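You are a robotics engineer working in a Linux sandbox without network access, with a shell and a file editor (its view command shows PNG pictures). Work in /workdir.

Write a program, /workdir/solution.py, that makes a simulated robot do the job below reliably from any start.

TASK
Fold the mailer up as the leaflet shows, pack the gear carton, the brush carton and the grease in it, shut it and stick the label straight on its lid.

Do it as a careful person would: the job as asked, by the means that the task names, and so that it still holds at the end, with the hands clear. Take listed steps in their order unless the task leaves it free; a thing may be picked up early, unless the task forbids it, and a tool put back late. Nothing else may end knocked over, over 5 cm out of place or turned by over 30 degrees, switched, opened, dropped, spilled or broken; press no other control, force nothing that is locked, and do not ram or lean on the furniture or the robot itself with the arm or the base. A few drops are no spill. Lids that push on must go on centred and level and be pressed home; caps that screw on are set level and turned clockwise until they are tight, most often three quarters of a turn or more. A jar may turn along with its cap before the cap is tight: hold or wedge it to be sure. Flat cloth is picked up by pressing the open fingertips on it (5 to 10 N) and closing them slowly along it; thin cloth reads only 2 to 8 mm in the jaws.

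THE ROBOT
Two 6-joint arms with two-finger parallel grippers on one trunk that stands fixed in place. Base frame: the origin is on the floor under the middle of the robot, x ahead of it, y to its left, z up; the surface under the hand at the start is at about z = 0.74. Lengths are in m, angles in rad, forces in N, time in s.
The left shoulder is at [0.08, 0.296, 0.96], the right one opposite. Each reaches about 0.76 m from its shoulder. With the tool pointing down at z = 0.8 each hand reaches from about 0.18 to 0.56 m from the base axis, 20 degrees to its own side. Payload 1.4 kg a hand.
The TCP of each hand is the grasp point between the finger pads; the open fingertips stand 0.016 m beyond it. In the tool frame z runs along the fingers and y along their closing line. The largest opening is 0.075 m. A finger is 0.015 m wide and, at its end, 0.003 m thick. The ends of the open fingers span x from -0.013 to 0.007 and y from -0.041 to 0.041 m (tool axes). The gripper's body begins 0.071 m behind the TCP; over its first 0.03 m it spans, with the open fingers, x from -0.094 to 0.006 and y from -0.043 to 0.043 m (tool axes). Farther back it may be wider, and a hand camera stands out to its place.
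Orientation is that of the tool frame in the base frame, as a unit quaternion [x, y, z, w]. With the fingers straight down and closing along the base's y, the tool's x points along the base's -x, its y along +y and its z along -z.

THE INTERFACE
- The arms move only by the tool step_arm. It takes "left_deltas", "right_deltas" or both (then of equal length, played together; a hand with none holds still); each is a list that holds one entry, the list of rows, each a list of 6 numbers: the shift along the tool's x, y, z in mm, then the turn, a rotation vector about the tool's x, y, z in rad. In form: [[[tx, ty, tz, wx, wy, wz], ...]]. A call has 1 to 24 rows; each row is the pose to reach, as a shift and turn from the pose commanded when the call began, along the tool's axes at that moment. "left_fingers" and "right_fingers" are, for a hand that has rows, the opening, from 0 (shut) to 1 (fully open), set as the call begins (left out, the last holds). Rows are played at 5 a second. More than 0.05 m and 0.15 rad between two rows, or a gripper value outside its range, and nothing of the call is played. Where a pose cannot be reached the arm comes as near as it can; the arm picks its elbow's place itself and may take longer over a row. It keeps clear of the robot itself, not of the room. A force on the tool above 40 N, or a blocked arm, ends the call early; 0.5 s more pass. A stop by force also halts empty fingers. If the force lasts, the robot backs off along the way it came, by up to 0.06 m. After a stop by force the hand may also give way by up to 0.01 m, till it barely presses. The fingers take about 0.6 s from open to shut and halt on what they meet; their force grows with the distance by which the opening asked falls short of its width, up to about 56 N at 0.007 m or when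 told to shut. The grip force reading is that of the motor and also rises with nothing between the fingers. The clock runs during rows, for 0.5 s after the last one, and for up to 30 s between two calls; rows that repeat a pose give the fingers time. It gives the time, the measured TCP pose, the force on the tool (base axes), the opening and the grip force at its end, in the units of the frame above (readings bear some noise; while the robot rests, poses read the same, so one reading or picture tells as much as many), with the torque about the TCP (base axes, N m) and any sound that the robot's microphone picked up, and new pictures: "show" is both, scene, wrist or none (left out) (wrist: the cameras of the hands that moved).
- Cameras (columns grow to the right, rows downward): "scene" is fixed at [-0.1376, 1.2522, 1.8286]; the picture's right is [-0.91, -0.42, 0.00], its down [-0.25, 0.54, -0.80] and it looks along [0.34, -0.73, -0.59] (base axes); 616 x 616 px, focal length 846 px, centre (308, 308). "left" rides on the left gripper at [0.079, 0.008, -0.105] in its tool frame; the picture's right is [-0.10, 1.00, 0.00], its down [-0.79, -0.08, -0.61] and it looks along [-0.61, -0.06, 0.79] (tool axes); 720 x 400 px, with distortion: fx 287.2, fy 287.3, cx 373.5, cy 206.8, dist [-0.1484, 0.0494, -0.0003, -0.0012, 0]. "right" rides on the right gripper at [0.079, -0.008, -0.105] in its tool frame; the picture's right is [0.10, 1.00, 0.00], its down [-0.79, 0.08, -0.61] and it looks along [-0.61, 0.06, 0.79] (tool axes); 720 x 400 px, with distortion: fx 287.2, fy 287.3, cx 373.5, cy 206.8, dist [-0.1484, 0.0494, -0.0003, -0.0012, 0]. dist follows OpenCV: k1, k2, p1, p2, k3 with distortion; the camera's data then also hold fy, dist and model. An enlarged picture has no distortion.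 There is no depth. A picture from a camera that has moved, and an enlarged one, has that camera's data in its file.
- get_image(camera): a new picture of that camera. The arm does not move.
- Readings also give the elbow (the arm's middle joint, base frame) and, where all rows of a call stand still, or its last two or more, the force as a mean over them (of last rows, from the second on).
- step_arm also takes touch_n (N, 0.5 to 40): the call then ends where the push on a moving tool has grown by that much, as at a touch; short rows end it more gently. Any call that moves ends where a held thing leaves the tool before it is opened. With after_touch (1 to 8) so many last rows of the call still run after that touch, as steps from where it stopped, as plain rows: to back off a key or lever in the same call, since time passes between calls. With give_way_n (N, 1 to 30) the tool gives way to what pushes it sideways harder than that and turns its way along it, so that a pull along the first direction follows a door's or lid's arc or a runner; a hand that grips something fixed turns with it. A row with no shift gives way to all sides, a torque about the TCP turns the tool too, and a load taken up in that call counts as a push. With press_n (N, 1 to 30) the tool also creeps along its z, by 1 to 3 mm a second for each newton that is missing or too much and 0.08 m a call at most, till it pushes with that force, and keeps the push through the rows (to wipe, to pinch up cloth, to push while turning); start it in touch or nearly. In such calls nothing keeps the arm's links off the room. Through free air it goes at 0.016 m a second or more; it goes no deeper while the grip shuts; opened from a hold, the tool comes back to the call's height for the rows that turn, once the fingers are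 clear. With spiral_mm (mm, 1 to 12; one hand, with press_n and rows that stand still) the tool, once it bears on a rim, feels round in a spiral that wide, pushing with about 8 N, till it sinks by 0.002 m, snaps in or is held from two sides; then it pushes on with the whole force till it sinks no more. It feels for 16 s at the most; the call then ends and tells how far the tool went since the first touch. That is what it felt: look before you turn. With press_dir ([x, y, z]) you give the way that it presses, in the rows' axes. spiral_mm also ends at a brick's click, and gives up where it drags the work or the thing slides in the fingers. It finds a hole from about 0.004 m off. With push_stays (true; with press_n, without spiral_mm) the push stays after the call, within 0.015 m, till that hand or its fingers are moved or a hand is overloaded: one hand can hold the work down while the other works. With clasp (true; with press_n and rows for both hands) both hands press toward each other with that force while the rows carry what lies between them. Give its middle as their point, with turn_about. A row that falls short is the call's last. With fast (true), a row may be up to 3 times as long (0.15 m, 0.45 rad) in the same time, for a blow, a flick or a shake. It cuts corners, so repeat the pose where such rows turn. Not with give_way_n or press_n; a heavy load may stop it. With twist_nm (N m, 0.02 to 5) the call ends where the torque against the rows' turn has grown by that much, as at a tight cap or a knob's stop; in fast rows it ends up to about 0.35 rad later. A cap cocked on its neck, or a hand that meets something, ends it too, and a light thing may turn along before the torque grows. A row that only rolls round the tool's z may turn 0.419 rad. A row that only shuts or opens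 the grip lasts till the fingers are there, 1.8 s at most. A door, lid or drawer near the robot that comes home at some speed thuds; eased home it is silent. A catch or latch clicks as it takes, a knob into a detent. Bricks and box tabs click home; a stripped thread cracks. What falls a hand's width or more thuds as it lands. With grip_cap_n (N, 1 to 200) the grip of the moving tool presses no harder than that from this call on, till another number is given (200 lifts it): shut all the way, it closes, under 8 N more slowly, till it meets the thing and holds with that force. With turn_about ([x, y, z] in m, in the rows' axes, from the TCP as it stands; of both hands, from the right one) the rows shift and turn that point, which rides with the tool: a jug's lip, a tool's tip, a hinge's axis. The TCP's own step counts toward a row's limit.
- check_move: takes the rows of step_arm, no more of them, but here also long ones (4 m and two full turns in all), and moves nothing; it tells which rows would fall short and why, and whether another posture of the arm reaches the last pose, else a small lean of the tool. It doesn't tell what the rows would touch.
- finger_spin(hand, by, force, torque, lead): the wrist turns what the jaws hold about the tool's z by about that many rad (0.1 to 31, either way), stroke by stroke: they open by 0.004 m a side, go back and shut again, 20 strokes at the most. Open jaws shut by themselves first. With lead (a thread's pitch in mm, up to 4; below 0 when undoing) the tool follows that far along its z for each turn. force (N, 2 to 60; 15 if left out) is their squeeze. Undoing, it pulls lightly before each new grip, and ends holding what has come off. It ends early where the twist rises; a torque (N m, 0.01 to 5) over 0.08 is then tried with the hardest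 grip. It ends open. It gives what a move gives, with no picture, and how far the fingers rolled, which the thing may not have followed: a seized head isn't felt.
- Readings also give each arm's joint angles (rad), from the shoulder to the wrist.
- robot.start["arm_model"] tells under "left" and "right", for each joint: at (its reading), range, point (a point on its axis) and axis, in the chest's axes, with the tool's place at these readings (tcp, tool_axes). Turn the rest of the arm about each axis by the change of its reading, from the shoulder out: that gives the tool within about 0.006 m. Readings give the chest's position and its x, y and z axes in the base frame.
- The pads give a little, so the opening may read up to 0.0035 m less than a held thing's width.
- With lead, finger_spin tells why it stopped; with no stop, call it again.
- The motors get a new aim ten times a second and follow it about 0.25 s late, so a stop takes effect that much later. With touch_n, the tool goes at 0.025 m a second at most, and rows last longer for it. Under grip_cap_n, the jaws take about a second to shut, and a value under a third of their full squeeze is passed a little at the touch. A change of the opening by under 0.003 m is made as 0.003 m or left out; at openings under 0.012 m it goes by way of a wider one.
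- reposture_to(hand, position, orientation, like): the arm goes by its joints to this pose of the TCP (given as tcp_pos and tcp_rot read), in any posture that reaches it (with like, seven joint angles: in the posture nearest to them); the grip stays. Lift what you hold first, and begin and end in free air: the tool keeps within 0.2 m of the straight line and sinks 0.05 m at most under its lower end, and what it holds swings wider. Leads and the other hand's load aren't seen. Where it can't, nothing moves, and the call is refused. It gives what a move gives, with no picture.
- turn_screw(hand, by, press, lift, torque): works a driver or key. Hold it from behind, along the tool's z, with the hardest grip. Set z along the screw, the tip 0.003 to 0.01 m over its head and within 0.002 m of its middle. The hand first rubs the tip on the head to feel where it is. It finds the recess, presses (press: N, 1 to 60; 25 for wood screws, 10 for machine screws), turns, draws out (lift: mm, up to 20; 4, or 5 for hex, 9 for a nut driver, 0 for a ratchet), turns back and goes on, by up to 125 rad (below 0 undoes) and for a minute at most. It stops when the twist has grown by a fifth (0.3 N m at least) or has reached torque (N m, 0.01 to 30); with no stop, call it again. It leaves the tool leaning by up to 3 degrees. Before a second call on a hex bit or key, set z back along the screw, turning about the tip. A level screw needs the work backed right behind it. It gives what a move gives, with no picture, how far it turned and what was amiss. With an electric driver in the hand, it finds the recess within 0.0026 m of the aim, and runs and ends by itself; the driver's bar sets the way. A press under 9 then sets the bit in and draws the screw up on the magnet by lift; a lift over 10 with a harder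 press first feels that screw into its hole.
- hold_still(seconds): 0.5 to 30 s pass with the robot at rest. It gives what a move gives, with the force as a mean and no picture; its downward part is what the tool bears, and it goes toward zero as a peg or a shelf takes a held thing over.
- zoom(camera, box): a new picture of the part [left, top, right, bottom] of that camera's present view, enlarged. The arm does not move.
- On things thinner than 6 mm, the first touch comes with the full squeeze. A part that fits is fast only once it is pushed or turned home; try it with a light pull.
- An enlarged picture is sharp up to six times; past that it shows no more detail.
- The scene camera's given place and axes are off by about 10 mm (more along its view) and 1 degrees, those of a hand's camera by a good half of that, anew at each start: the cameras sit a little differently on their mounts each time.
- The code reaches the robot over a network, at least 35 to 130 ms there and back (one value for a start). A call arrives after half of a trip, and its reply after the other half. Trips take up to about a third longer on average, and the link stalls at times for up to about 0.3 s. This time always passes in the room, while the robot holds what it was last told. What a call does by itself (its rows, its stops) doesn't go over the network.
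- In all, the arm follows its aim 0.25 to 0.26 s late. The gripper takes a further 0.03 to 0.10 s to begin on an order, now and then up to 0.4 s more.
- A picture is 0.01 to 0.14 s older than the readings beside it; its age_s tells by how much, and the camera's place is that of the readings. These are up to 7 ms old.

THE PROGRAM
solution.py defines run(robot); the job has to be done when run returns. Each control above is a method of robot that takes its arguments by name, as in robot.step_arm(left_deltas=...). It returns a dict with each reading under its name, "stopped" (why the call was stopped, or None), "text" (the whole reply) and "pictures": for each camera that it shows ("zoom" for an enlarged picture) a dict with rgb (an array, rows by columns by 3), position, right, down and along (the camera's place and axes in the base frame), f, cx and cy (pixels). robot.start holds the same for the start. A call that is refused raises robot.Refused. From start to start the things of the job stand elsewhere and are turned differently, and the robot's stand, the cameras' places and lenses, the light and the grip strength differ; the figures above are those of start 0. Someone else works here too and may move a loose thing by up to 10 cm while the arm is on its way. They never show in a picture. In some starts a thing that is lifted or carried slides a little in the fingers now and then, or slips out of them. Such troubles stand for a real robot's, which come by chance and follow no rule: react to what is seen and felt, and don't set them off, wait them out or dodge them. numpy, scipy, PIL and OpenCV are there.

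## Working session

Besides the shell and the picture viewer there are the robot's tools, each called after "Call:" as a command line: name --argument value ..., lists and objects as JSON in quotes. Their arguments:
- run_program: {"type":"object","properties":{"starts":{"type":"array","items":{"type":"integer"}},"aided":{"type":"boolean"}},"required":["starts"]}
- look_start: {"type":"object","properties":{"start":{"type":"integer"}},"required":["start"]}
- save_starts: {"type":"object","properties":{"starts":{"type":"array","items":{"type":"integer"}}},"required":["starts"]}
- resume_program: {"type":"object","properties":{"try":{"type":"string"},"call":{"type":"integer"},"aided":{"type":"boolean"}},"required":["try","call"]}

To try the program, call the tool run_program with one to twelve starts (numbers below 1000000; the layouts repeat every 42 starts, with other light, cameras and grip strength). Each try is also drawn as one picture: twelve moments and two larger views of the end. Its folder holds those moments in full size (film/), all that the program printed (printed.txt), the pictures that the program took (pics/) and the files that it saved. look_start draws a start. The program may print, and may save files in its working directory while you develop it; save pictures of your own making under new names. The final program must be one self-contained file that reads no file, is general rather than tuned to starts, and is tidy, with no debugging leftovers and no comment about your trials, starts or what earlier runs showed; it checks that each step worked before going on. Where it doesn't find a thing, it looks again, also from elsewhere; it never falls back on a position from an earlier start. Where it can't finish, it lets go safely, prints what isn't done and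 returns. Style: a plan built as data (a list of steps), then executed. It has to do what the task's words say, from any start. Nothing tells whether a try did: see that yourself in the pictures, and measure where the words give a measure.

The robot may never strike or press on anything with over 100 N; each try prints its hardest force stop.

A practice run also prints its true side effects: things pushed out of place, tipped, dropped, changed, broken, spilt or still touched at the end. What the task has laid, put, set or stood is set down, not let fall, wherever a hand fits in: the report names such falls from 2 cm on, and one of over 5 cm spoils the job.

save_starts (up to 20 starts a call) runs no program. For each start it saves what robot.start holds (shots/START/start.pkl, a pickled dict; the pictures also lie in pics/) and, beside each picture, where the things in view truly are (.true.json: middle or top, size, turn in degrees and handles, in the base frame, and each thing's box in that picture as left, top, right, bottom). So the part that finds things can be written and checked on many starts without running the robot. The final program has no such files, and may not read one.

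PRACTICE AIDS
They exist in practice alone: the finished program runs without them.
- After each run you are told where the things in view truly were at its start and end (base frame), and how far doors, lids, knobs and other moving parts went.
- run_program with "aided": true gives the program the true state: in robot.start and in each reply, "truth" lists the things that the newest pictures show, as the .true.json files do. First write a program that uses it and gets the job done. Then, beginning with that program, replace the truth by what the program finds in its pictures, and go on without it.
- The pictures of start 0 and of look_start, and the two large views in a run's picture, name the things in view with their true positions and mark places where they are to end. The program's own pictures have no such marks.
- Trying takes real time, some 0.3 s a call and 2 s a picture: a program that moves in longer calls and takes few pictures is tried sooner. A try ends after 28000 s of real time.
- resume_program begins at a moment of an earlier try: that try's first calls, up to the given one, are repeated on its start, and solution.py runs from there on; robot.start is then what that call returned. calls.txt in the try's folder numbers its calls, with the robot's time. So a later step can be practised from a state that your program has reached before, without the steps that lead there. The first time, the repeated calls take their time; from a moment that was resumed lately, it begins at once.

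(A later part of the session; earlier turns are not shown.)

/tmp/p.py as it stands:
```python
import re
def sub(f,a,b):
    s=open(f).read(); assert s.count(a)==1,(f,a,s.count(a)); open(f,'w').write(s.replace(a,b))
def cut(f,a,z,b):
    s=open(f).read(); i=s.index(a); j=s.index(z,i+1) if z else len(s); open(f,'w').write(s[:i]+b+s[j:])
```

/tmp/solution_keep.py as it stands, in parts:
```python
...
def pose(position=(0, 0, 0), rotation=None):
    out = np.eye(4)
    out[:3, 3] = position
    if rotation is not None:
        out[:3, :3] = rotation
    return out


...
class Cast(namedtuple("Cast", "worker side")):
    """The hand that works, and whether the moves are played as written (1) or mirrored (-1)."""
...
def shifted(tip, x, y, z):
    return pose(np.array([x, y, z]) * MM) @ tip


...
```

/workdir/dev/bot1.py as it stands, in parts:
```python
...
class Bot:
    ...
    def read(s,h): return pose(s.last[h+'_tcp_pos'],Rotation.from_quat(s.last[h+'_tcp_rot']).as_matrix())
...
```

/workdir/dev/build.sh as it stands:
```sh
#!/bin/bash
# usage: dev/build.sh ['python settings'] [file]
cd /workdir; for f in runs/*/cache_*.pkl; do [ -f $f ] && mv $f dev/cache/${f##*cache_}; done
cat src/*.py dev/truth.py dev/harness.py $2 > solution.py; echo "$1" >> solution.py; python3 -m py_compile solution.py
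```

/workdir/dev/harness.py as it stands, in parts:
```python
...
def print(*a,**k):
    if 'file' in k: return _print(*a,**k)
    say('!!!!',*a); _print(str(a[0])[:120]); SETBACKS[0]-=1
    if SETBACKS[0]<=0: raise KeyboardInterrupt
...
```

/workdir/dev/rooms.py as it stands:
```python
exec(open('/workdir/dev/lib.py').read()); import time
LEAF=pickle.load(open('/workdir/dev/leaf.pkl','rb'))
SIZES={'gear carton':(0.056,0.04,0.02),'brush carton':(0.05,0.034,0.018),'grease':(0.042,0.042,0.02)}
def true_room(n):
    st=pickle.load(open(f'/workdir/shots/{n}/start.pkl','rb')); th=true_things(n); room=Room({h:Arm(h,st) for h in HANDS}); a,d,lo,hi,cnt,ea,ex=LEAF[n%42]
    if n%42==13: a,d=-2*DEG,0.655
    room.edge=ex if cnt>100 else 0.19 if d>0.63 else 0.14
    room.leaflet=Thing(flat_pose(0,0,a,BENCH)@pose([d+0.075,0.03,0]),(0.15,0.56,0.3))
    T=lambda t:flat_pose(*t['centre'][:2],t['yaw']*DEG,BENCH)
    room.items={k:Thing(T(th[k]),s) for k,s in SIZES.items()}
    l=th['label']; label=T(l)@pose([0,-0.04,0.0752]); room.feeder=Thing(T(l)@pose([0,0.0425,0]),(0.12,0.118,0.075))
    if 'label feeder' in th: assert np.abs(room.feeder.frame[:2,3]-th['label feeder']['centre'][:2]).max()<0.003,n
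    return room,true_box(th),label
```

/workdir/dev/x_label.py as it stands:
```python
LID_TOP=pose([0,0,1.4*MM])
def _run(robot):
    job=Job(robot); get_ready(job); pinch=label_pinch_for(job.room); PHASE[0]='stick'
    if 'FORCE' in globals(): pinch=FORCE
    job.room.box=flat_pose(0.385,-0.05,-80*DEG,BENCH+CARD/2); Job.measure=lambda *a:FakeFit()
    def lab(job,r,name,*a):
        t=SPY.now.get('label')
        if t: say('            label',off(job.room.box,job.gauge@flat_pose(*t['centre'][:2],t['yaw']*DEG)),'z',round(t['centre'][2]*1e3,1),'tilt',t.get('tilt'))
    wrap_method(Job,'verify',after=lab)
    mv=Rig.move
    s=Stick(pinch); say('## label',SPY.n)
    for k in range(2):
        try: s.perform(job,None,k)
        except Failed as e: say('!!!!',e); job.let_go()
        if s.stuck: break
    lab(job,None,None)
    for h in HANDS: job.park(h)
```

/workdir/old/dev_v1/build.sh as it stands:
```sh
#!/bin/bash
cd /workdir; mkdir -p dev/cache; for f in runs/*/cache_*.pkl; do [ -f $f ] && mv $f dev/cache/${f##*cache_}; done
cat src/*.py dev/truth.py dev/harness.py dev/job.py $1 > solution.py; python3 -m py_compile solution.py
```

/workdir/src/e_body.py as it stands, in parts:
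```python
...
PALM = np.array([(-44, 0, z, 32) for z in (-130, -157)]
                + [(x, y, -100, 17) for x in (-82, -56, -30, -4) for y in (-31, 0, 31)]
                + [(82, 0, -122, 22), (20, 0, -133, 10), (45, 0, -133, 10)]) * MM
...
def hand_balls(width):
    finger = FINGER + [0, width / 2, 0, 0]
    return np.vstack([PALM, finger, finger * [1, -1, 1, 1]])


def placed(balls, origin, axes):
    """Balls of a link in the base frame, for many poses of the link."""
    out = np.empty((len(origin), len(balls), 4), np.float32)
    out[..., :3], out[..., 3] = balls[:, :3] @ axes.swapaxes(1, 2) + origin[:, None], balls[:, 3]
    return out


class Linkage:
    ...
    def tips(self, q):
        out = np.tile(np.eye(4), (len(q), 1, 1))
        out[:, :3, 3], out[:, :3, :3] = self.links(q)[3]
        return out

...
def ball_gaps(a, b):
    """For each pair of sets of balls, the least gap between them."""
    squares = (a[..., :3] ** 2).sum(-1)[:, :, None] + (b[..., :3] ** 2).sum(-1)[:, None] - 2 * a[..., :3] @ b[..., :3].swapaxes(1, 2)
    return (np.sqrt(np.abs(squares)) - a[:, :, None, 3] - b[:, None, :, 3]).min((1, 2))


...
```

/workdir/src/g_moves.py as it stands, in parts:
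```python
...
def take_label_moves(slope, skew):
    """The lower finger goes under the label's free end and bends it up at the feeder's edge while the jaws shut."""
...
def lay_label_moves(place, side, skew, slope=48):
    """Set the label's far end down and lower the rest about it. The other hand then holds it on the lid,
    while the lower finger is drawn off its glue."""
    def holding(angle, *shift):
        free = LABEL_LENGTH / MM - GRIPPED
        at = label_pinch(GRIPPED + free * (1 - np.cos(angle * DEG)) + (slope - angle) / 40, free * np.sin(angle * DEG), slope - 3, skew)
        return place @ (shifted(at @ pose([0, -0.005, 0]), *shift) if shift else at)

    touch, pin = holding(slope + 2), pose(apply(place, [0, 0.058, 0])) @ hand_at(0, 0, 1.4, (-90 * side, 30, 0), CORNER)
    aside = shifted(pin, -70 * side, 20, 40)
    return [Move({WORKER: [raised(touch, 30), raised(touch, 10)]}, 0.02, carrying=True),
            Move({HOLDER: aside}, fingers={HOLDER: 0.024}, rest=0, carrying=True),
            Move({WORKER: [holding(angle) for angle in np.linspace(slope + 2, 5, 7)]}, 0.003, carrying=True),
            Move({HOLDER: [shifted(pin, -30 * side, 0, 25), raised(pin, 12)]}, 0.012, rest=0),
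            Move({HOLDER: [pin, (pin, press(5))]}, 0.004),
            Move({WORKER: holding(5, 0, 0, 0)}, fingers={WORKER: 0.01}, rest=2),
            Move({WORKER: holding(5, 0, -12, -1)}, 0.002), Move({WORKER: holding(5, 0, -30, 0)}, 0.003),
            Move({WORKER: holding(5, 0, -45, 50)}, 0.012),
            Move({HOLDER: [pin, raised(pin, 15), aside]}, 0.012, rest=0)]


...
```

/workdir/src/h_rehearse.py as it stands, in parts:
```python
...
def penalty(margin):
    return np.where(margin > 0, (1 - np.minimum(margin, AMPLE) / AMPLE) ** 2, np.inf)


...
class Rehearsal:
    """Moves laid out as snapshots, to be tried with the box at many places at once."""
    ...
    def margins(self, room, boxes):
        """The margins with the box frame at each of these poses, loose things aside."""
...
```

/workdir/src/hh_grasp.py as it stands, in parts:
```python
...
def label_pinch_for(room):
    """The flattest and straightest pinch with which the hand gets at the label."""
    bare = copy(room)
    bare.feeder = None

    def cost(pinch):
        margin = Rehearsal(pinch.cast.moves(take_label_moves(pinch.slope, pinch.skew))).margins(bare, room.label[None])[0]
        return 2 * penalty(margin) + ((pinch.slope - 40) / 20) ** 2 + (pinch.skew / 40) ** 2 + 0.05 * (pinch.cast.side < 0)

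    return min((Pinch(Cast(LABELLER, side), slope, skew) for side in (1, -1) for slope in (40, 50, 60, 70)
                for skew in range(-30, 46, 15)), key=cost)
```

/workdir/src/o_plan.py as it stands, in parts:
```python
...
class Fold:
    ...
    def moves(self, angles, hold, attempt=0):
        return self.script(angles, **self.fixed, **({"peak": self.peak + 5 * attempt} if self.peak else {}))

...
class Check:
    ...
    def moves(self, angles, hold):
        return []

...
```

```bash
cd /workdir; cat > /tmp/e.py <<'E'
exec(open('/tmp/p.py').read())
sub('src/hh_grasp.py','range(-30, 46, 15)','range(-30, 31, 15)')
sub('src/hh_grasp.py','return 2 * penalty(margin)','return 4 * penalty(margin)')
sub('src/g_moves.py','    aside = shifted(pin, -70 * side, 20, 40)\n','    aside, low = shifted(pin, -85 * side, 45, 40), max(5, -skew / 3)\n')
s=open('src/g_moves.py').read().replace('holding(5, 0','holding(low, 0').replace('np.linspace(slope + 2, 5, 7)','np.linspace(slope + 2, low, 7)'); open('src/g_moves.py','w').write(s)
E
python3 /tmp/e.py; cat > /tmp/f2.py <<'E'
exec(open('/workdir/dev/rooms.py').read())
for side in(1,-1):
  for skew in (-30,0,30):
    c=Cast('right',side); place=LID_TOP@pose([side*20.7e-3,-0.04,0]); r=Rehearsal(c.moves(lay_label_moves(place,side,skew)))
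    g=[];low=[]
    for tips,_,w,*_ in r.shots:
        B={n:placed(hand_balls(w.get(n,0)),t[None,:3,3],t[None,:3,:3]) for n,t in tips.items()}
        if len(B)==2: g.append(ball_gaps(*B.values())[0])
        b=B['right'][0][:len(PALM)]; low.append((b[:,2]-b[:,3]).min()-0.0572)
    print(side,skew,np.round(np.array(g)*1e3),round(min(low)*1e3))
for n in range(42):
    room,box,label=true_room(n); room.label=label; p=label_pinch_for(room); bare=copy(room); bare.feeder=None
    if p.slope>40 or p.skew: print(n,p.cast.side,p.slope,p.skew,round(Rehearsal(p.cast.moves(take_label_moves(p.slope,p.skew))).margins(bare,room.label[None])[0]*1e3),end=' | ')
E
python3 /tmp/f2.py; dev/build.sh "CACHE=True; SETBACKS=[3]; REAL_LIMIT=1000; SAVE=False" dev/x_label.py
```

```text
1 -30 [19. 45. 60. 23. 20. 18. 27. 45. 40. 82.] 2
1 0 [ 56.  76.  90.  36.  30.  28.  32.  49.  50. 118.] 33
1 30 [ 79. 101. 114.  44.  29.  27.  32.  49.  50. 128.] 25
-1 -30 [ 84. 102. 113.  41.  28.  27.  31.  48.  48. 125.] 2
-1 0 [ 77.  96. 109.  43.  30.  28.  32.  49.  50. 127.] 33
-1 30 [ 50.  77.  91.  35.  26.  24.  32.  48.  50. 114.] 25
2 -1 50 -15 21 | 5 -1 40 -15 35 | 7 1 50 -30 21 | 15 1 70 0 6 | 19 -1 40 -15 43 | 21 1 50 -15 26 | 22 1 40 -15 52 | 23 1 40 -30 27 | 29 1 70 -30 6 | 32 -1 40 -15 46 | 35 1 40 -15 24 | 40 1 40 -15 53 | 
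```

Call:
run_program --starts '[15,29,21,7,2,20,4,0]' --aided true

```text
start 15: the program crashed; ended at 140 s after 70 calls; force stops 0; side effects: none; picture: runs/086_start15/film.png
truly, at the start (base frame, m): mailer middle [0.431, 0.07, 0.741], turned 68.0 degrees; gear carton middle [0.336, 0.324, 0.75], turned -180.0 degrees; mailer inside top [0.427, 0.071, 0.743], turned 68.0 degrees; brush carton middle [0.474, 0.325, 0.749], turned 172.0 degrees; grease middle [0.427, 0.422, 0.75], turned 9.0 degrees; label middle [0.284, -0.208, 0.815], turned -90.0 degrees; label feeder middle [0.327, -0.208, 0.777], turned -90.0 degrees; mailer right lid wing middle [0.31, 0.229, 0.741], turned to 0.0 degrees (shut 90.0, open 0.0); mailer right back ear middle [0.395, 0.208, 0.741], turned to 0.0 degrees (shut 90.0, open 0.0); mailer tuck flap middle [0.199, 0.162, 0.741], turned to -0.0 degrees (shut 90.0, open 0.0); mailer lid middle [0.273, 0.133, 0.741], turned to -0.0 degrees (shut 90.0, open 0.0); mailer back wall middle [0.351, 0.102, 0.741], turned to -0.0 degrees (shut 90.0, open 0.0); mailer right wall top middle [0.488, 0.214, 0.741], turned to 0.0 degrees (shut 90.0, open 0.0); mailer right inner wall middle [0.5, 0.243, 0.741], turned to 0.0 degrees (shut 90.0, open 0.0); mailer right outer wall middle [0.476, 0.184, 0.741], turned to -0.0 degrees (shut 90.0, open 0.0); mailer left inner wall middle [0.362, -0.103, 0.741], turned to 0.0 degrees (shut 90.0, open 0.0)
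truly, at the end (base frame, m): mailer middle [0.431, 0.07, 0.741], turned 68.0 degrees; gear carton middle [0.336, 0.324, 0.75], turned -180.0 degrees; mailer inside top [0.427, 0.071, 0.743], turned 68.0 degrees; brush carton middle [0.474, 0.325, 0.749], turned 172.0 degrees; grease middle [0.427, 0.422, 0.75], turned 9.0 degrees; label middle [0.284, -0.208, 0.815], turned -90.0 degrees; label feeder middle [0.327, -0.208, 0.777], turned -90.0 degrees
truly, parts that move: mailer right lid wing turns from 90 (shut) to 0 (open) degrees: 0 at the start, 0 to 0 on the way, 0 at the end; mailer right back ear turns from 90 (shut) to 0 (open) degrees: 0 at the start, 0 to 0 on the way, 0 at the end; mailer tuck flap turns from 90 (shut) to 0 (open) degrees: -0 at the start, -0 to -0 on the way, -0 at the end; mailer lid turns from 90 (shut) to 0 (open) degrees: -0 at the start, -0 to -0 on the way, -0 at the end; mailer back wall turns from 90 (shut) to 0 (open) degrees: -0 at the start, -0 to -0 on the way, -0 at the end; mailer right wall top turns from 90 (shut) to 0 (open) degrees: 0 at the start, 0 to 0 on the way, 0 at the end; mailer right inner wall turns from 90 (shut) to 0 (open) degrees: 0 at the start, 0 to 0 on the way, 0 at the end; mailer right outer wall turns from 90 (shut) to 0 (open) degrees: -0 at the start, -0 to -0 on the way, -0 at the end
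Traceback (most recent call last):
  File "solution.py", line 3345, in run
    try: _run(SPY)
         ~~~~^^^^^
  File "solution.py", line 3362, in _run
    try: s.perform(job,None,k)
         ~~~~~~~~~^^^^^^^^^^^^
  File "solution.py", line 3215, in new
    if before: before(s,*a,**k)
               ~~~~~~^^^^^^^^^^
  File "solution.py", line 3299, in <lambda>
    for c_ in(Fold,Pack,Stick): wrap_method(c_,'perform',before=lambda s,j,g,a:say('  do',getattr(getattr(s,'script',None),'__name__',getattr(s,'item','label')),getattr(s,'fixed','') or '',describe(g),'try',a,SPY.n))
                                                                                                                                                                                             ~~~~~~~~^^^
  File "solution.py", line 3267, in describe
    def describe(grip): return f"{grip.cast.worker[0].upper()}{grip.cast.side:+d} {type(grip.hold).__name__ if grip.hold else '-'}"
                                  ^^^^^^^^^
AttributeError: 'NoneType' object has no attribute 'cast'

start 29: the program crashed; ended at 144 s after 69 calls; force stops 0; side effects: none; picture: runs/086_start29/film.png
truly, at the start (base frame, m): mailer middle [0.312, -0.153, 0.741], turned -110.0 degrees; gear carton middle [0.504, 0.088, 0.75], turned -8.0 degrees; mailer inside top [0.316, -0.155, 0.743], turned -110.0 degrees; brush carton middle [0.234, 0.101, 0.749], turned 6.0 degrees; grease middle [0.366, 0.245, 0.75], turned -27.0 degrees; label middle [0.252, -0.446, 0.815], turned -121.0 degrees; mailer left front ear middle [0.272, -0.017, 0.741], turned to -0.0 degrees (shut 90.0, open 0.0); mailer left inner wall middle [0.375, 0.022, 0.741], turned to 0.0 degrees (shut 90.0, open 0.0); mailer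 left wall top middle [0.364, -0.008, 0.741], turned to 0.0 degrees (shut 90.0, open 0.0); mailer right outer wall middle [0.271, -0.269, 0.741], turned to -0.0 degrees (shut 90.0, open 0.0); mailer left outer wall middle [0.354, -0.038, 0.741], turned to -0.0 degrees (shut 90.0, open 0.0); mailer right back ear middle [0.353, -0.29, 0.741], turned to 0.0 degrees (shut 90.0, open 0.0); mailer right wall top middle [0.26, -0.299, 0.741], turned to 0.0 degrees (shut 90.0, open 0.0); mailer right inner wall middle [0.25, -0.329, 0.741], turned to 0.0 degrees (shut 90.0, open 0.0); mailer back wall middle [0.393, -0.182, 0.741], turned to -0.0 degrees (shut 90.0, open 0.0); mailer right front ear middle [0.194, -0.233, 0.741], turned to -0.0 degrees (shut 90.0, open 0.0)
truly, at the end (base frame, m): mailer middle [0.312, -0.153, 0.741], turned -110.0 degrees; gear carton middle [0.504, 0.088, 0.75], turned -8.0 degrees; mailer inside top [0.316, -0.155, 0.743], turned -110.0 degrees; brush carton middle [0.234, 0.101, 0.749], turned 6.0 degrees; grease middle [0.366, 0.245, 0.75], turned -27.0 degrees; label middle [0.252, -0.446, 0.815], turned -121.0 degrees; label feeder middle [0.288, -0.468, 0.777], turned -121.0 degrees; mailer right inner wall middle [0.25, -0.329, 0.741], turned to 0.0 degrees (shut 90.0, open 0.0); mailer right wall top middle [0.26, -0.299, 0.741], turned to 0.0 degrees (shut 90.0, open 0.0); mailer right outer wall middle [0.271, -0.269, 0.741], turned to -0.0 degrees (shut 90.0, open 0.0); mailer right back ear middle [0.353, -0.29, 0.741], turned to 0.0 degrees (shut 90.0, open 0.0); mailer right front ear middle [0.194, -0.233, 0.741], turned to -0.0 degrees (shut 90.0, open 0.0); mailer right lid wing middle [0.438, -0.308, 0.741], turned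 to 0.0 degrees (shut 90.0, open 0.0); mailer back wall middle [0.393, -0.182, 0.741], turned to -0.0 degrees (shut 90.0, open 0.0); mailer lid middle [0.472, -0.21, 0.741], turned to -0.0 degrees (shut 90.0, open 0.0); mailer front wall middle [0.232, -0.125, 0.741], turned to 0.0 degrees (shut 90.0, open 0.0)
truly, parts that move: mailer left front ear turns from 90 (shut) to 0 (open) degrees: -0 at the start, -0 to -0 on the way, -0 at the end; mailer left inner wall turns from 90 (shut) to 0 (open) degrees: 0 at the start, 0 to 0 on the way, 0 at the end; mailer left wall top turns from 90 (shut) to 0 (open) degrees: 0 at the start, 0 to 0 on the way, 0 at the end; mailer right outer wall turns from 90 (shut) to 0 (open) degrees: -0 at the start, -0 to -0 on the way, -0 at the end; mailer left outer wall turns from 90 (shut) to 0 (open) degrees: -0 at the start, -0 to -0 on the way, -0 at the end; mailer right back ear turns from 90 (shut) to 0 (open) degrees: 0 at the start, 0 to 0 on the way, 0 at the end; mailer right wall top turns from 90 (shut) to 0 (open) degrees: 0 at the start, 0 to 0 on the way, 0 at the end; mailer right inner wall turns from 90 (shut) to 0 (open) degrees: 0 at the start, 0 to 0 on the way, 0 at the end
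Traceback (most recent call last):
  File "solution.py", line 3345, in run
    try: _run(SPY)
         ~~~~^^^^^
  File "solution.py", line 3362, in _run
    try: s.perform(job,None,k)
         ~~~~~~~~~^^^^^^^^^^^^
  File "solution.py", line 3215, in new
    if before: before(s,*a,**k)
               ~~~~~~^^^^^^^^^^
  File "solution.py", line 3299, in <lambda>
    for c_ in(Fold,Pack,Stick): wrap_method(c_,'perform',before=lambda s,j,g,a:say('  do',getattr(getattr(s,'script',None),'__name__',getattr(s,'item','label')),getattr(s,'fixed','') or '',describe(g),'try',a,SPY.n))
                                                                                                                                                                                             ~~~~~~~~^^^
  File "solution.py", line 3267, in describe
    def describe(grip): return f"{grip.cast.worker[0].upper()}{grip.cast.side:+d} {type(grip.hold).__name__ if grip.hold else '-'}"
                                  ^^^^^^^^^
AttributeError: 'NoneType' object has no attribute 'cast'

start 21: the program crashed; ended at 145 s after 65 calls; force stops 0; side effects: none; picture: runs/086_start21/film.png
truly, at the start (base frame, m): mailer middle [0.376, 0.033, 0.741], turned -114.0 degrees; gear carton middle [0.458, 0.336, 0.75], turned -122.0 degrees; mailer inside top [0.38, 0.032, 0.743], turned -114.0 degrees; brush carton middle [0.582, 0.14, 0.749], turned 133.0 degrees; grease middle [0.283, 0.296, 0.75], turned -133.0 degrees; label middle [0.364, -0.411, 0.815], turned -112.0 degrees; mailer right outer wall middle [0.326, -0.078, 0.741], turned to -0.0 degrees (shut 90.0, open 0.0); mailer right wall top middle [0.312, -0.108, 0.741], turned to 0.0 degrees (shut 90.0, open 0.0);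 mailer right inner wall middle [0.299, -0.137, 0.741], turned to 0.0 degrees (shut 90.0, open 0.0); mailer right front ear middle [0.252, -0.037, 0.741], turned to -0.0 degrees (shut 90.0, open 0.0); mailer right back ear middle [0.405, -0.106, 0.741], turned to 0.0 degrees (shut 90.0, open 0.0); mailer front wall middle [0.299, 0.068, 0.741], turned to 0.0 degrees (shut 90.0, open 0.0); mailer back wall middle [0.454, -0.002, 0.741], turned to -0.0 degrees (shut 90.0, open 0.0); mailer right lid wing middle [0.489, -0.131, 0.741], turned to 0.0 degrees (shut 90.0, open 0.0); mailer left front ear middle [0.347, 0.173, 0.741], turned to -0.0 degrees (shut 90.0, open 0.0); mailer lid middle [0.531, -0.037, 0.741], turned to -0.0 degrees (shut 90.0, open 0.0)
truly, at the end (base frame, m): mailer middle [0.376, 0.033, 0.741], turned -114.0 degrees; gear carton middle [0.458, 0.336, 0.75], turned -122.0 degrees; mailer inside top [0.38, 0.032, 0.743], turned -114.0 degrees; brush carton middle [0.582, 0.14, 0.749], turned 133.0 degrees; grease middle [0.283, 0.296, 0.75], turned -133.0 degrees; label middle [0.364, -0.411, 0.815], turned -112.0 degrees; label feeder middle [0.404, -0.427, 0.777], turned -112.0 degrees
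truly, parts that move: mailer right outer wall turns from 90 (shut) to 0 (open) degrees: -0 at the start, -0 to -0 on the way, -0 at the end; mailer right wall top turns from 90 (shut) to 0 (open) degrees: 0 at the start, 0 to 0 on the way, 0 at the end; mailer right inner wall turns from 90 (shut) to 0 (open) degrees: 0 at the start, 0 to 0 on the way, 0 at the end; mailer right front ear turns from 90 (shut) to 0 (open) degrees: -0 at the start, -0 to -0 on the way, -0 at the end; mailer right back ear turns from 90 (shut) to 0 (open) degrees: 0 at the start, 0 to 0 on the way, 0 at the end; mailer front wall turns from 90 (shut) to 0 (open) degrees: 0 at the start, 0 to 0 on the way, 0 at the end; mailer back wall turns from 90 (shut) to 0 (open) degrees: -0 at the start, -0 to -0 on the way, -0 at the end; mailer right lid wing turns from 90 (shut) to 0 (open) degrees: 0 at the start, 0 to 0 on the way, 0 at the end
Traceback (most recent call last):
  File "solution.py", line 3345, in run
    try: _run(SPY)
         ~~~~^^^^^
  File "solution.py", line 3362, in _run
    try: s.perform(job,None,k)
         ~~~~~~~~~^^^^^^^^^^^^
  File "solution.py", line 3215, in new
    if before: before(s,*a,**k)
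               ~~~~~~^^^^^^^^^^
  File "solution.py", line 3299, in <lambda>
    for c_ in(Fold,Pack,Stick): wrap_method(c_,'perform',before=lambda s,j,g,a:say('  do',getattr(getattr(s,'script',None),'__name__',getattr(s,'item','label')),getattr(s,'fixed','') or '',describe(g),'try',a,SPY.n))
                                                                                                                                                                                             ~~~~~~~~^^^
  File "solution.py", line 3267, in describe
    def describe(grip): return f"{grip.cast.worker[0].upper()}{grip.cast.side:+d} {type(grip.hold).__name__ if grip.hold else '-'}"
                                  ^^^^^^^^^
AttributeError: 'NoneType' object has no attribute 'cast'

start 7: the program crashed; ended at 139 s after 67 calls; force stops 0; side effects: none; picture: runs/086_start7/film.png
truly, at the start (base frame, m): mailer middle [0.417, -0.139, 0.741], turned 10.0 degrees; gear carton middle [0.451, 0.277, 0.75], turned 14.0 degrees; mailer inside top [0.416, -0.135, 0.743], turned 10.0 degrees; brush carton middle [0.356, 0.226, 0.749], turned -83.0 degrees; grease middle [0.575, 0.113, 0.75], turned 45.0 degrees; label middle [0.307, -0.408, 0.815], turned -113.0 degrees; mailer left outer wall middle [0.297, -0.161, 0.741], turned to -0.0 degrees (shut 90.0, open 0.0); mailer left wall top middle [0.265, -0.167, 0.741], turned to 0.0 degrees (shut 90.0, open 0.0); mailer left inner wall middle [0.233, -0.172, 0.741], turned to 0.0 degrees (shut 90.0, open 0.0); mailer left back ear middle [0.289, -0.077, 0.741], turned to 0.0 degrees (shut 90.0, open 0.0); mailer left front ear middle [0.319, -0.242, 0.741], turned to -0.0 degrees (shut 90.0, open 0.0); mailer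 back wall middle [0.402, -0.055, 0.741], turned to -0.0 degrees (shut 90.0, open 0.0); mailer front wall middle [0.432, -0.223, 0.741], turned to 0.0 degrees (shut 90.0, open 0.0); mailer left lid wing middle [0.285, 0.01, 0.741], turned to 0.0 degrees (shut 90.0, open 0.0); mailer lid middle [0.387, 0.028, 0.741], turned to -0.0 degrees (shut 90.0, open 0.0); label feeder middle [0.346, -0.424, 0.777], turned -113.0 degrees
truly, at the end (base frame, m): mailer middle [0.417, -0.139, 0.741], turned 10.0 degrees; gear carton middle [0.451, 0.277, 0.75], turned 14.0 degrees; mailer inside top [0.416, -0.135, 0.743], turned 10.0 degrees; brush carton middle [0.356, 0.226, 0.749], turned -83.0 degrees; grease middle [0.575, 0.113, 0.75], turned 45.0 degrees; label middle [0.307, -0.408, 0.815], turned -113.0 degrees; label feeder middle [0.346, -0.424, 0.777], turned -113.0 degrees; mailer left front ear middle [0.319, -0.242, 0.741], turned to -0.0 degrees (shut 90.0, open 0.0)
truly, parts that move: mailer left outer wall turns from 90 (shut) to 0 (open) degrees: -0 at the start, -0 to -0 on the way, -0 at the end; mailer left wall top turns from 90 (shut) to 0 (open) degrees: 0 at the start, 0 to 0 on the way, 0 at the end; mailer left inner wall turns from 90 (shut) to 0 (open) degrees: 0 at the start, 0 to 0 on the way, 0 at the end; mailer left back ear turns from 90 (shut) to 0 (open) degrees: 0 at the start, 0 to 0 on the way, 0 at the end; mailer left front ear turns from 90 (shut) to 0 (open) degrees: -0 at the start, -0 to -0 on the way, -0 at the end; mailer back wall turns from 90 (shut) to 0 (open) degrees: -0 at the start, -0 to -0 on the way, -0 at the end; mailer front wall turns from 90 (shut) to 0 (open) degrees: 0 at the start, 0 to 0 on the way, 0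 at the end; mailer left lid wing turns from 90 (shut) to 0 (open) degrees: 0 at the start, 0 to 0 on the way, 0 at the end
Traceback (most recent call last):
  File "solution.py", line 3345, in run
    try: _run(SPY)
         ~~~~^^^^^
  File "solution.py", line 3362, in _run
    try: s.perform(job,None,k)
         ~~~~~~~~~^^^^^^^^^^^^
  File "solution.py", line 3215, in new
    if before: before(s,*a,**k)
               ~~~~~~^^^^^^^^^^
  File "solution.py", line 3299, in <lambda>
    for c_ in(Fold,Pack,Stick): wrap_method(c_,'perform',before=lambda s,j,g,a:say('  do',getattr(getattr(s,'script',None),'__name__',getattr(s,'item','label')),getattr(s,'fixed','') or '',describe(g),'try',a,SPY.n))
                                                                                                                                                                                             ~~~~~~~~^^^
  File "solution.py", line 3267, in describe
    def describe(grip): return f"{grip.cast.worker[0].upper()}{grip.cast.side:+d} {type(grip.hold).__name__ if grip.hold else '-'}"
                                  ^^^^^^^^^
AttributeError: 'NoneType' object has no attribute 'cast'

start 2: the program crashed; ended at 8 s after 3 calls; force stops 0; side effects: none; picture: runs/086_start2/film.png
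truly, at the start (base frame, m): mailer middle [0.354, -0.139, 0.741], turned -124.0 degrees; gear carton middle [0.276, 0.179, 0.75], turned -32.0 degrees; mailer inside top [0.357, -0.141, 0.743], turned -124.0 degrees; brush carton middle [0.432, 0.213, 0.749], turned -96.0 degrees; grease middle [0.376, 0.137, 0.75], turned 58.0 degrees; label middle [0.272, -0.469, 0.815], turned -101.0 degrees; mailer right outer wall middle [0.285, -0.24, 0.741], turned to -0.0 degrees (shut 90.0, open 0.0); mailer right back ear middle [0.36, -0.281, 0.741], turned to 0.0 degrees (shut 90.0, open 0.0); mailer right wall top middle [0.267, -0.267, 0.741], turned to 0.0 degrees (shut 90.0, open 0.0); mailer left front ear middle [0.348, 0.004, 0.741], turned to -0.0 degrees (shut 90.0, open 0.0); mailer back wall middle [0.425, -0.186, 0.741], turned to -0.0 degrees (shut 90.0, open 0.0); mailer right inner wall middle [0.25, -0.294, 0.741], turned to 0.0 degrees (shut 90.0, open 0.0); mailer right front ear middle [0.22, -0.187, 0.741], turned to -0.0 degrees (shut 90.0, open 0.0); mailer front wall middle [0.283, -0.091, 0.741], turned to 0.0 degrees (shut 90.0, open 0.0); mailer right lid wing middle [0.438, -0.319, 0.741], turned to 0.0 degrees (shut 90.0, open 0.0); mailer lid middle [0.494, -0.233, 0.741], turned to -0.0 degrees (shut 90.0, open 0.0)
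truly, at the end (base frame, m): mailer middle [0.354, -0.139, 0.741], turned -124.0 degrees; gear carton middle [0.276, 0.179, 0.75], turned -32.0 degrees; mailer inside top [0.357, -0.141, 0.743], turned -124.0 degrees; brush carton middle [0.432, 0.213, 0.749], turned -96.0 degrees; grease middle [0.376, 0.137, 0.75], turned 58.0 degrees; label middle [0.272, -0.469, 0.815], turned -101.0 degrees; label feeder middle [0.314, -0.477, 0.777], turned -101.0 degrees; mailer right inner wall middle [0.25, -0.294, 0.741], turned to 0.0 degrees (shut 90.0, open 0.0); mailer right lid wing middle [0.438, -0.319, 0.741], turned to 0.0 degrees (shut 90.0, open 0.0); mailer right back ear middle [0.36, -0.281, 0.741], turned to 0.0 degrees (shut 90.0, open 0.0); mailer right wall top middle [0.267, -0.267, 0.741], turned to 0.0 degrees (shut 90.0, open 0.0); mailer right outer wall middle [0.285, -0.24, 0.741], turned to -0.0 degrees (shut 90.0, open 0.0)
truly, parts that move: mailer right outer wall turns from 90 (shut) to 0 (open) degrees: -0 at the start, -0 to -0 on the way, -0 at the end; mailer right back ear turns from 90 (shut) to 0 (open) degrees: 0 at the start, 0 to 0 on the way, 0 at the end; mailer right wall top turns from 90 (shut) to 0 (open) degrees: 0 at the start, 0 to 0 on the way, 0 at the end; mailer left front ear turns from 90 (shut) to 0 (open) degrees: -0 at the start, -0 to -0 on the way, -0 at the end; mailer back wall turns from 90 (shut) to 0 (open) degrees: -0 at the start, -0 to -0 on the way, -0 at the end; mailer right inner wall turns from 90 (shut) to 0 (open) degrees: 0 at the start, 0 to 0 on the way, 0 at the end; mailer right front ear turns from 90 (shut) to 0 (open) degrees: -0 at the start, -0 to -0 on the way, -0 at the end; mailer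 front wall turns from 90 (shut) to 0 (open) degrees: 0 at the start, 0 to 0 on the way, 0 at the end
Traceback (most recent call last):
  File "solution.py", line 3345, in run
    try: _run(SPY)
         ~~~~^^^^^
  File "solution.py", line 3362, in _run
    try: s.perform(job,None,k)
         ~~~~~~~~~^^^^^^^^^^^^
  File "solution.py", line 3215, in new
    if before: before(s,*a,**k)
               ~~~~~~^^^^^^^^^^
  File "solution.py", line 3299, in <lambda>
    for c_ in(Fold,Pack,Stick): wrap_method(c_,'perform',before=lambda s,j,g,a:say('  do',getattr(getattr(s,'script',None),'__name__',getattr(s,'item','label')),getattr(s,'fixed','') or '',describe(g),'try',a,SPY.n))
                                                                                                                                                                                             ~~~~~~~~^^^
  File "solution.py", line 3267, in describe
    def describe(grip): return f"{grip.cast.worker[0].upper()}{grip.cast.side:+d} {type(grip.hold).__name__ if grip.hold else '-'}"
                                  ^^^^^^^^^
AttributeError: 'NoneType' object has no attribute 'cast'

start 20: the program crashed; ended at 140 s after 65 calls; force stops 0; side effects: none; picture: runs/086_start20/film.png
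truly, at the start (base frame, m): mailer middle [0.27, -0.018, 0.741], turned -114.0 degrees; gear carton middle [0.234, 0.213, 0.75], turned 106.0 degrees; mailer inside top [0.273, -0.02, 0.743], turned -114.0 degrees; brush carton middle [0.448, 0.149, 0.749], turned 31.0 degrees; grease middle [0.288, 0.322, 0.75], turned 68.0 degrees; label middle [0.36, -0.353, 0.815], turned -60.0 degrees; mailer left inner wall middle [0.345, 0.152, 0.741], turned to 0.0 degrees (shut 90.0, open 0.0); mailer left wall top middle [0.332, 0.123, 0.741], turned to 0.0 degrees (shut 90.0, open 0.0); mailer left outer wall middle [0.319, 0.094, 0.741], turned to -0.0 degrees (shut 90.0, open 0.0); mailer left front ear middle [0.239, 0.121, 0.741], turned to -0.0 degrees (shut 90.0, open 0.0); mailer back wall middle [0.348, -0.053, 0.741], turned to -0.0 degrees (shut 90.0, open 0.0); mailer right outer wall middle [0.22, -0.13, 0.741], turned to -0.0 degrees (shut 90.0, open 0.0); mailer front wall middle [0.192, 0.016, 0.741], turned to 0.0 degrees (shut 90.0, open 0.0); mailer right back ear middle [0.3, -0.157, 0.741], turned to 0.0 degrees (shut 90.0, open 0.0); mailer left back ear middle [0.393, 0.053, 0.741], turned to 0.0 degrees (shut 90.0, open 0.0); mailer right wall top middle [0.207, -0.16, 0.741], turned to 0.0 degrees (shut 90.0, open 0.0)
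truly, at the end (base frame, m): mailer middle [0.27, -0.018, 0.741], turned -114.0 degrees; gear carton middle [0.234, 0.213, 0.75], turned 106.0 degrees; mailer inside top [0.273, -0.02, 0.743], turned -114.0 degrees; brush carton middle [0.448, 0.149, 0.749], turned 31.0 degrees; grease middle [0.288, 0.322, 0.75], turned 68.0 degrees; label middle [0.36, -0.353, 0.815], turned -60.0 degrees; label feeder middle [0.398, -0.332, 0.777], turned -60.0 degrees
truly, parts that move: mailer left inner wall turns from 90 (shut) to 0 (open) degrees: 0 at the start, 0 to 0 on the way, 0 at the end; mailer left wall top turns from 90 (shut) to 0 (open) degrees: 0 at the start, 0 to 0 on the way, 0 at the end; mailer left outer wall turns from 90 (shut) to 0 (open) degrees: -0 at the start, -0 to -0 on the way, -0 at the end; mailer left front ear turns from 90 (shut) to 0 (open) degrees: -0 at the start, -0 to -0 on the way, -0 at the end; mailer back wall turns from 90 (shut) to 0 (open) degrees: -0 at the start, -0 to -0 on the way, -0 at the end; mailer right outer wall turns from 90 (shut) to 0 (open) degrees: -0 at the start, -0 to -0 on the way, -0 at the end; mailer front wall turns from 90 (shut) to 0 (open) degrees: 0 at the start, 0 to 0 on the way, 0 at the end; mailer right back ear turns from 90 (shut) to 0 (open) degrees: 0 at the start, 0 to 0 on the way, 0 at the end
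Traceback (most recent call last):
  File "solution.py", line 3345, in run
    try: _run(SPY)
         ~~~~^^^^^
  File "solution.py", line 3362, in _run
    try: s.perform(job,None,k)
         ~~~~~~~~~^^^^^^^^^^^^
  File "solution.py", line 3215, in new
    if before: before(s,*a,**k)
               ~~~~~~^^^^^^^^^^
  File "solution.py", line 3299, in <lambda>
    for c_ in(Fold,Pack,Stick): wrap_method(c_,'perform',before=lambda s,j,g,a:say('  do',getattr(getattr(s,'script',None),'__name__',getattr(s,'item','label')),getattr(s,'fixed','') or '',describe(g),'try',a,SPY.n))
                                                                                                                                                                                             ~~~~~~~~^^^
  File "solution.py", line 3267, in describe
    def describe(grip): return f"{grip.cast.worker[0].upper()}{grip.cast.side:+d} {type(grip.hold).__name__ if grip.hold else '-'}"
                                  ^^^^^^^^^
AttributeError: 'NoneType' object has no attribute 'cast'

start 4: the program crashed; ended at 8 s after 3 calls; force stops 0; side effects: none; picture: runs/086_start4/film.png
truly, at the start (base frame, m): mailer middle [0.416, 0.016, 0.741], turned -72.0 degrees; gear carton middle [0.557, 0.276, 0.75], turned 141.0 degrees; mailer inside top [0.42, 0.017, 0.743], turned -72.0 degrees; brush carton middle [0.581, 0.367, 0.749], turned -48.0 degrees; grease middle [0.452, 0.273, 0.75], turned 166.0 degrees; label middle [0.575, -0.308, 0.815], turned -72.0 degrees; mailer front wall middle [0.335, -0.011, 0.741], turned to 0.0 degrees (shut 90.0, open 0.0); mailer right front ear middle [0.372, -0.12, 0.741], turned to -0.0 degrees (shut 90.0, open 0.0); mailer left front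 ear middle [0.301, 0.099, 0.741], turned to -0.0 degrees (shut 90.0, open 0.0); mailer right outer wall middle [0.455, -0.101, 0.741], turned to -0.0 degrees (shut 90.0, open 0.0); mailer right wall top middle [0.465, -0.132, 0.741], turned to 0.0 degrees (shut 90.0, open 0.0); mailer left outer wall middle [0.378, 0.132, 0.741], turned to -0.0 degrees (shut 90.0, open 0.0); mailer right inner wall middle [0.475, -0.162, 0.741], turned to 0.0 degrees (shut 90.0, open 0.0); mailer left wall top middle [0.368, 0.163, 0.741], turned to 0.0 degrees (shut 90.0, open 0.0); mailer back wall middle [0.498, 0.042, 0.741], turned to -0.0 degrees (shut 90.0, open 0.0); mailer right back ear middle [0.532, -0.067, 0.741], turned to 0.0 degrees (shut 90.0, open 0.0)
truly, at the end (base frame, m): mailer middle [0.416, 0.016, 0.741], turned -72.0 degrees; gear carton middle [0.557, 0.276, 0.75], turned 141.0 degrees; mailer inside top [0.42, 0.017, 0.743], turned -72.0 degrees; brush carton middle [0.581, 0.367, 0.749], turned -48.0 degrees; grease middle [0.452, 0.273, 0.75], turned 166.0 degrees; label middle [0.575, -0.308, 0.815], turned -72.0 degrees; mailer left inner wall middle [0.358, 0.193, 0.741], turned to 0.0 degrees (shut 90.0, open 0.0)
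truly, parts that move: mailer front wall turns from 90 (shut) to 0 (open) degrees: 0 at the start, 0 to 0 on the way, 0 at the end; mailer right front ear turns from 90 (shut) to 0 (open) degrees: -0 at the start, -0 to -0 on the way, -0 at the end; mailer left front ear turns from 90 (shut) to 0 (open) degrees: -0 at the start, -0 to -0 on the way, -0 at the end; mailer right outer wall turns from 90 (shut) to 0 (open) degrees: -0 at the start, -0 to -0 on the way, -0 at the end; mailer right wall top turns from 90 (shut) to 0 (open) degrees: 0 at the start, 0 to 0 on the way, 0 at the end; mailer left outer wall turns from 90 (shut) to 0 (open) degrees: -0 at the start, -0 to -0 on the way, -0 at the end; mailer right inner wall turns from 90 (shut) to 0 (open) degrees: 0 at the start, 0 to 0 on the way, 0 at the end; mailer left wall top turns from 90 (shut) to 0 (open) degrees: 0 at the start, 0 to 0 on the way, 0 at the end
Traceback (most recent call last):
  File "solution.py", line 3345, in run
    try: _run(SPY)
         ~~~~^^^^^
  File "solution.py", line 3362, in _run
    try: s.perform(job,None,k)
         ~~~~~~~~~^^^^^^^^^^^^
  File "solution.py", line 3215, in new
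    if before: before(s,*a,**k)
               ~~~~~~^^^^^^^^^^
  File "solution.py", line 3299, in <lambda>
    for c_ in(Fold,Pack,Stick): wrap_method(c_,'perform',before=lambda s,j,g,a:say('  do',getattr(getattr(s,'script',None),'__name__',getattr(s,'item','label')),getattr(s,'fixed','') or '',describe(g),'try',a,SPY.n))
                                                                                                                                                                                             ~~~~~~~~^^^
  File "solution.py", line 3267, in describe
    def describe(grip): return f"{grip.cast.worker[0].upper()}{grip.cast.side:+d} {type(grip.hold).__name__ if grip.hold else '-'}"
                                  ^^^^^^^^^
AttributeError: 'NoneType' object has no attribute 'cast'

start 0: the program crashed; ended at 8 s after 3 calls; force stops 0; side effects: none; picture: runs/086_start0/film.png
truly, at the start (base frame, m): mailer middle [0.377, 0.004, 0.741], turned -104.0 degrees; gear carton middle [0.301, 0.287, 0.75], turned -97.0 degrees; mailer inside top [0.381, 0.003, 0.743], turned -104.0 degrees; brush carton middle [0.638, 0.302, 0.749], turned 142.0 degrees; grease middle [0.419, 0.329, 0.75], turned 54.0 degrees; label middle [0.46, -0.302, 0.815], turned -61.0 degrees; mailer right outer wall middle [0.347, -0.114, 0.741], turned to -0.0 degrees (shut 90.0, open 0.0); mailer right front ear middle [0.267, -0.086, 0.741], turned to -0.0 degrees (shut 90.0, open 0.0); mailer right wall top middle [0.339, -0.146, 0.741], turned to 0.0 degrees (shut 90.0, open 0.0); mailer right inner wall middle [0.331, -0.177, 0.741], turned to 0.0 degrees (shut 90.0, open 0.0); mailer left front ear middle [0.323, 0.136, 0.741], turned to -0.0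 degrees (shut 90.0, open 0.0); mailer right back ear middle [0.43, -0.127, 0.741], turned to 0.0 degrees (shut 90.0, open 0.0); mailer front wall middle [0.294, 0.025, 0.741], turned to 0.0 degrees (shut 90.0, open 0.0); mailer left inner wall middle [0.423, 0.185, 0.741], turned to 0.0 degrees (shut 90.0, open 0.0); mailer left wall top middle [0.415, 0.155, 0.741], turned to 0.0 degrees (shut 90.0, open 0.0); mailer back wall middle [0.46, -0.017, 0.741], turned to -0.0 degrees (shut 90.0, open 0.0)
truly, at the end (base frame, m): mailer middle [0.377, 0.004, 0.741], turned -104.0 degrees; gear carton middle [0.301, 0.287, 0.75], turned -97.0 degrees; mailer inside top [0.381, 0.003, 0.743], turned -104.0 degrees; brush carton middle [0.638, 0.302, 0.749], turned 142.0 degrees; grease middle [0.419, 0.329, 0.75], turned 54.0 degrees; label middle [0.46, -0.302, 0.815], turned -61.0 degrees; label feeder middle [0.498, -0.281, 0.777], turned -61.0 degrees
truly, parts that move: mailer right outer wall turns from 90 (shut) to 0 (open) degrees: -0 at the start, -0 to -0 on the way, -0 at the end; mailer right front ear turns from 90 (shut) to 0 (open) degrees: -0 at the start, -0 to -0 on the way, -0 at the end; mailer right wall top turns from 90 (shut) to 0 (open) degrees: 0 at the start, 0 to 0 on the way, 0 at the end; mailer right inner wall turns from 90 (shut) to 0 (open) degrees: 0 at the start, 0 to 0 on the way, 0 at the end; mailer left front ear turns from 90 (shut) to 0 (open) degrees: -0 at the start, -0 to -0 on the way, -0 at the end; mailer right back ear turns from 90 (shut) to 0 (open) degrees: 0 at the start, 0 to 0 on the way, 0 at the end; mailer front wall turns from 90 (shut) to 0 (open) degrees: 0 at the start, 0 to 0 on the way, 0 at the end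; mailer left inner wall turns from 90 (shut) to 0 (open) degrees: 0 at the start, 0 to 0 on the way, 0 at the end
Traceback (most recent call last):
  File "solution.py", line 3345, in run
    try: _run(SPY)
         ~~~~^^^^^
  File "solution.py", line 3362, in _run
    try: s.perform(job,None,k)
         ~~~~~~~~~^^^^^^^^^^^^
  File "solution.py", line 3215, in new
    if before: before(s,*a,**k)
               ~~~~~~^^^^^^^^^^
  File "solution.py", line 3299, in <lambda>
    for c_ in(Fold,Pack,Stick): wrap_method(c_,'perform',before=lambda s,j,g,a:say('  do',getattr(getattr(s,'script',None),'__name__',getattr(s,'item','label')),getattr(s,'fixed','') or '',describe(g),'try',a,SPY.n))
                                                                                                                                                                                             ~~~~~~~~^^^
  File "solution.py", line 3267, in describe
    def describe(grip): return f"{grip.cast.worker[0].upper()}{grip.cast.side:+d} {type(grip.hold).__name__ if grip.hold else '-'}"
                                  ^^^^^^^^^
AttributeError: 'NoneType' object has no attribute 'cast'
```

```bash
cd /workdir; sed -i 's/s.perform(job,None,k)/s.perform(job,Grip(pinch.cast,None),k)/' dev/x_label.py; (python3 dev/dry.py 29 "exec(open('/workdir/dev/x_label.py').read())"; tail -8 /tmp/dry/29/log.txt) & python3 dev/dry.py 15; cat /tmp/dry/15/log.txt | cut -c1-130 | grep -v "^  do\|take\|notice"; wait; grep -h notice runs/086_start20/log.txt; dev/build.sh "CACHE=True; SETBACKS=[3]; REAL_LIMIT=1000; SAVE=False" dev/x_label.py
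```

```text
## label 2
  do label  R+1 - try 0 2
!!!! the label is still on the feeder
  let go 15
  do label  R+1 - try 1 15
!!!! the label is still on the feeder
  let go 29
## end call 31 t 63 pics 5 cpu 2 real 2
Setback at 'stick the label on': the label is still on the feeder
Setback at 'stick the label on': the label is still on the feeder
Setback at 'stick the label on': the label is still on the feeder
Setback at 'stick the label on': the label is still on the feeder
Stopped because the label is still on the feeder. Not done: stick the label on.
edge 0.191 leaflet [715 -26 85] [0.15 0.56 0.3 ] pinch Pinch(cast=Cast(worker='right', side=1), slope=70, skew=0)
## lift the front wall | call 2 t 7 pics 0 cpu 1 real 1
  set aside brush carton 2
  put at [551 425 -113]
   route 32.3s from [431 70 158]
        lift the front wall            R+1 Bridge [391 130 53] 12 ['R+1 Bridge 20']
        lift the back wall             L-1 Bridge [391 50 46] 18 ['R+1 Bridge 5']
        raise the front wall           R+1 Pin [391 50 46] 14 
        raise the back wall            L-1 Pin [391 50 46] 21 
        turn in the right ears         R+1 WallPinch [491 170 -14] 26 ['R+1 WallPinch 10']
        turn in the left ears          L-1 WallPinch [471 -30 16] 19 ['L-1 WallPinch 11']
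        roll and lock the left wall    L-1 WallPinch [471 -30 16] 21 
        roll and lock the right wall   R+1 WallPinch [451 210 23] 16 ['R+1 WallPinch 13']
        pack the three items           L-1 - [431 110 46] 22 ['R+1 WallPinch 6']
        turn in the lid's right wing   R+1 TuckPinch [391 90 1] 23 ['R+1 WallPinch 7']
        turn in the lid's left wing    L-1 TuckPinch [391 90 1] 24 
        lower the lid                  L-1 - [391 90 1] 35 
        tuck the flap in               R+1 Backstop [391 90 1] 33 
        press the lid home             L-1 - [391 90 1] 71 
        stick the label on             R+1 - [431 10 46] 12 ['L-1 Clasp 8']
  carry to [391 130 53] 21
## lift the back wall | call 52 t 106 pics 9 cpu 36 real 36
  carry to [391 50 46] 52
## raise the front wall | call 84 t 172 pics 17 cpu 38 real 37
## raise the back wall | call 110 t 225 pics 22 cpu 39 real 38
## turn in the right ears | call 136 t 282 pics 27 cpu 41 real 41
  carry to [491 170 -14] 145
## turn in the left ears | call 175 t 368 pics 38 cpu 43 real 43
  carry to [471 -30 16] 187
## roll and lock the left wall | call 217 t 465 pics 49 cpu 45 real 45
## roll and lock the right wall | call 253 t 526 pics 55 cpu 47 real 46
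  carry to [451 210 23] 265
## pack the three items | call 309 t 630 pics 66 cpu 49 real 49
  carry to [431 110 46] 309
## turn in the lid's right wing | call 379 t 777 pics 81 cpu 54 real 53
  carry to [391 90 1] 386
## turn in the lid's left wing | call 415 t 835 pics 94 cpu 56 real 55
## lower the lid | call 447 t 898 pics 105 cpu 58 real 57
## tuck the flap in | call 460 t 922 pics 109 cpu 58 real 58
## press the lid home | call 489 t 977 pics 117 cpu 60 real 60
## stick the label on | call 503 t 1004 pics 121 cpu 61 real 60
  carry to [431 10 46] 509
!!!! Setback at 'stick the label on': the label is still on the feeder
  let go 529
!!!! Setback at 'stick the label on': the label is still on the feeder
  let go 544
!!!! Setback at 'stick the label on': the label is still on the feeder
  let go 559
!!!! Setback at 'stick the label on': the label is still on the feeder
!!!! Stopped because the label is still on the feeder. Not done: stick the label on.
  let go 574
## end call 576 t 1131 pics 139 cpu 66 real 65
   notice gear carton 65 False 
   notice gear carton 61 False 
   notice gear carton 59 [242 209 -163] 
   notice brush carton 65 False 
   notice brush carton 61 [453 150 120] 
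   notice grease 65 [293 320 97] 
   notice label 65 [367 -350 30] 
```

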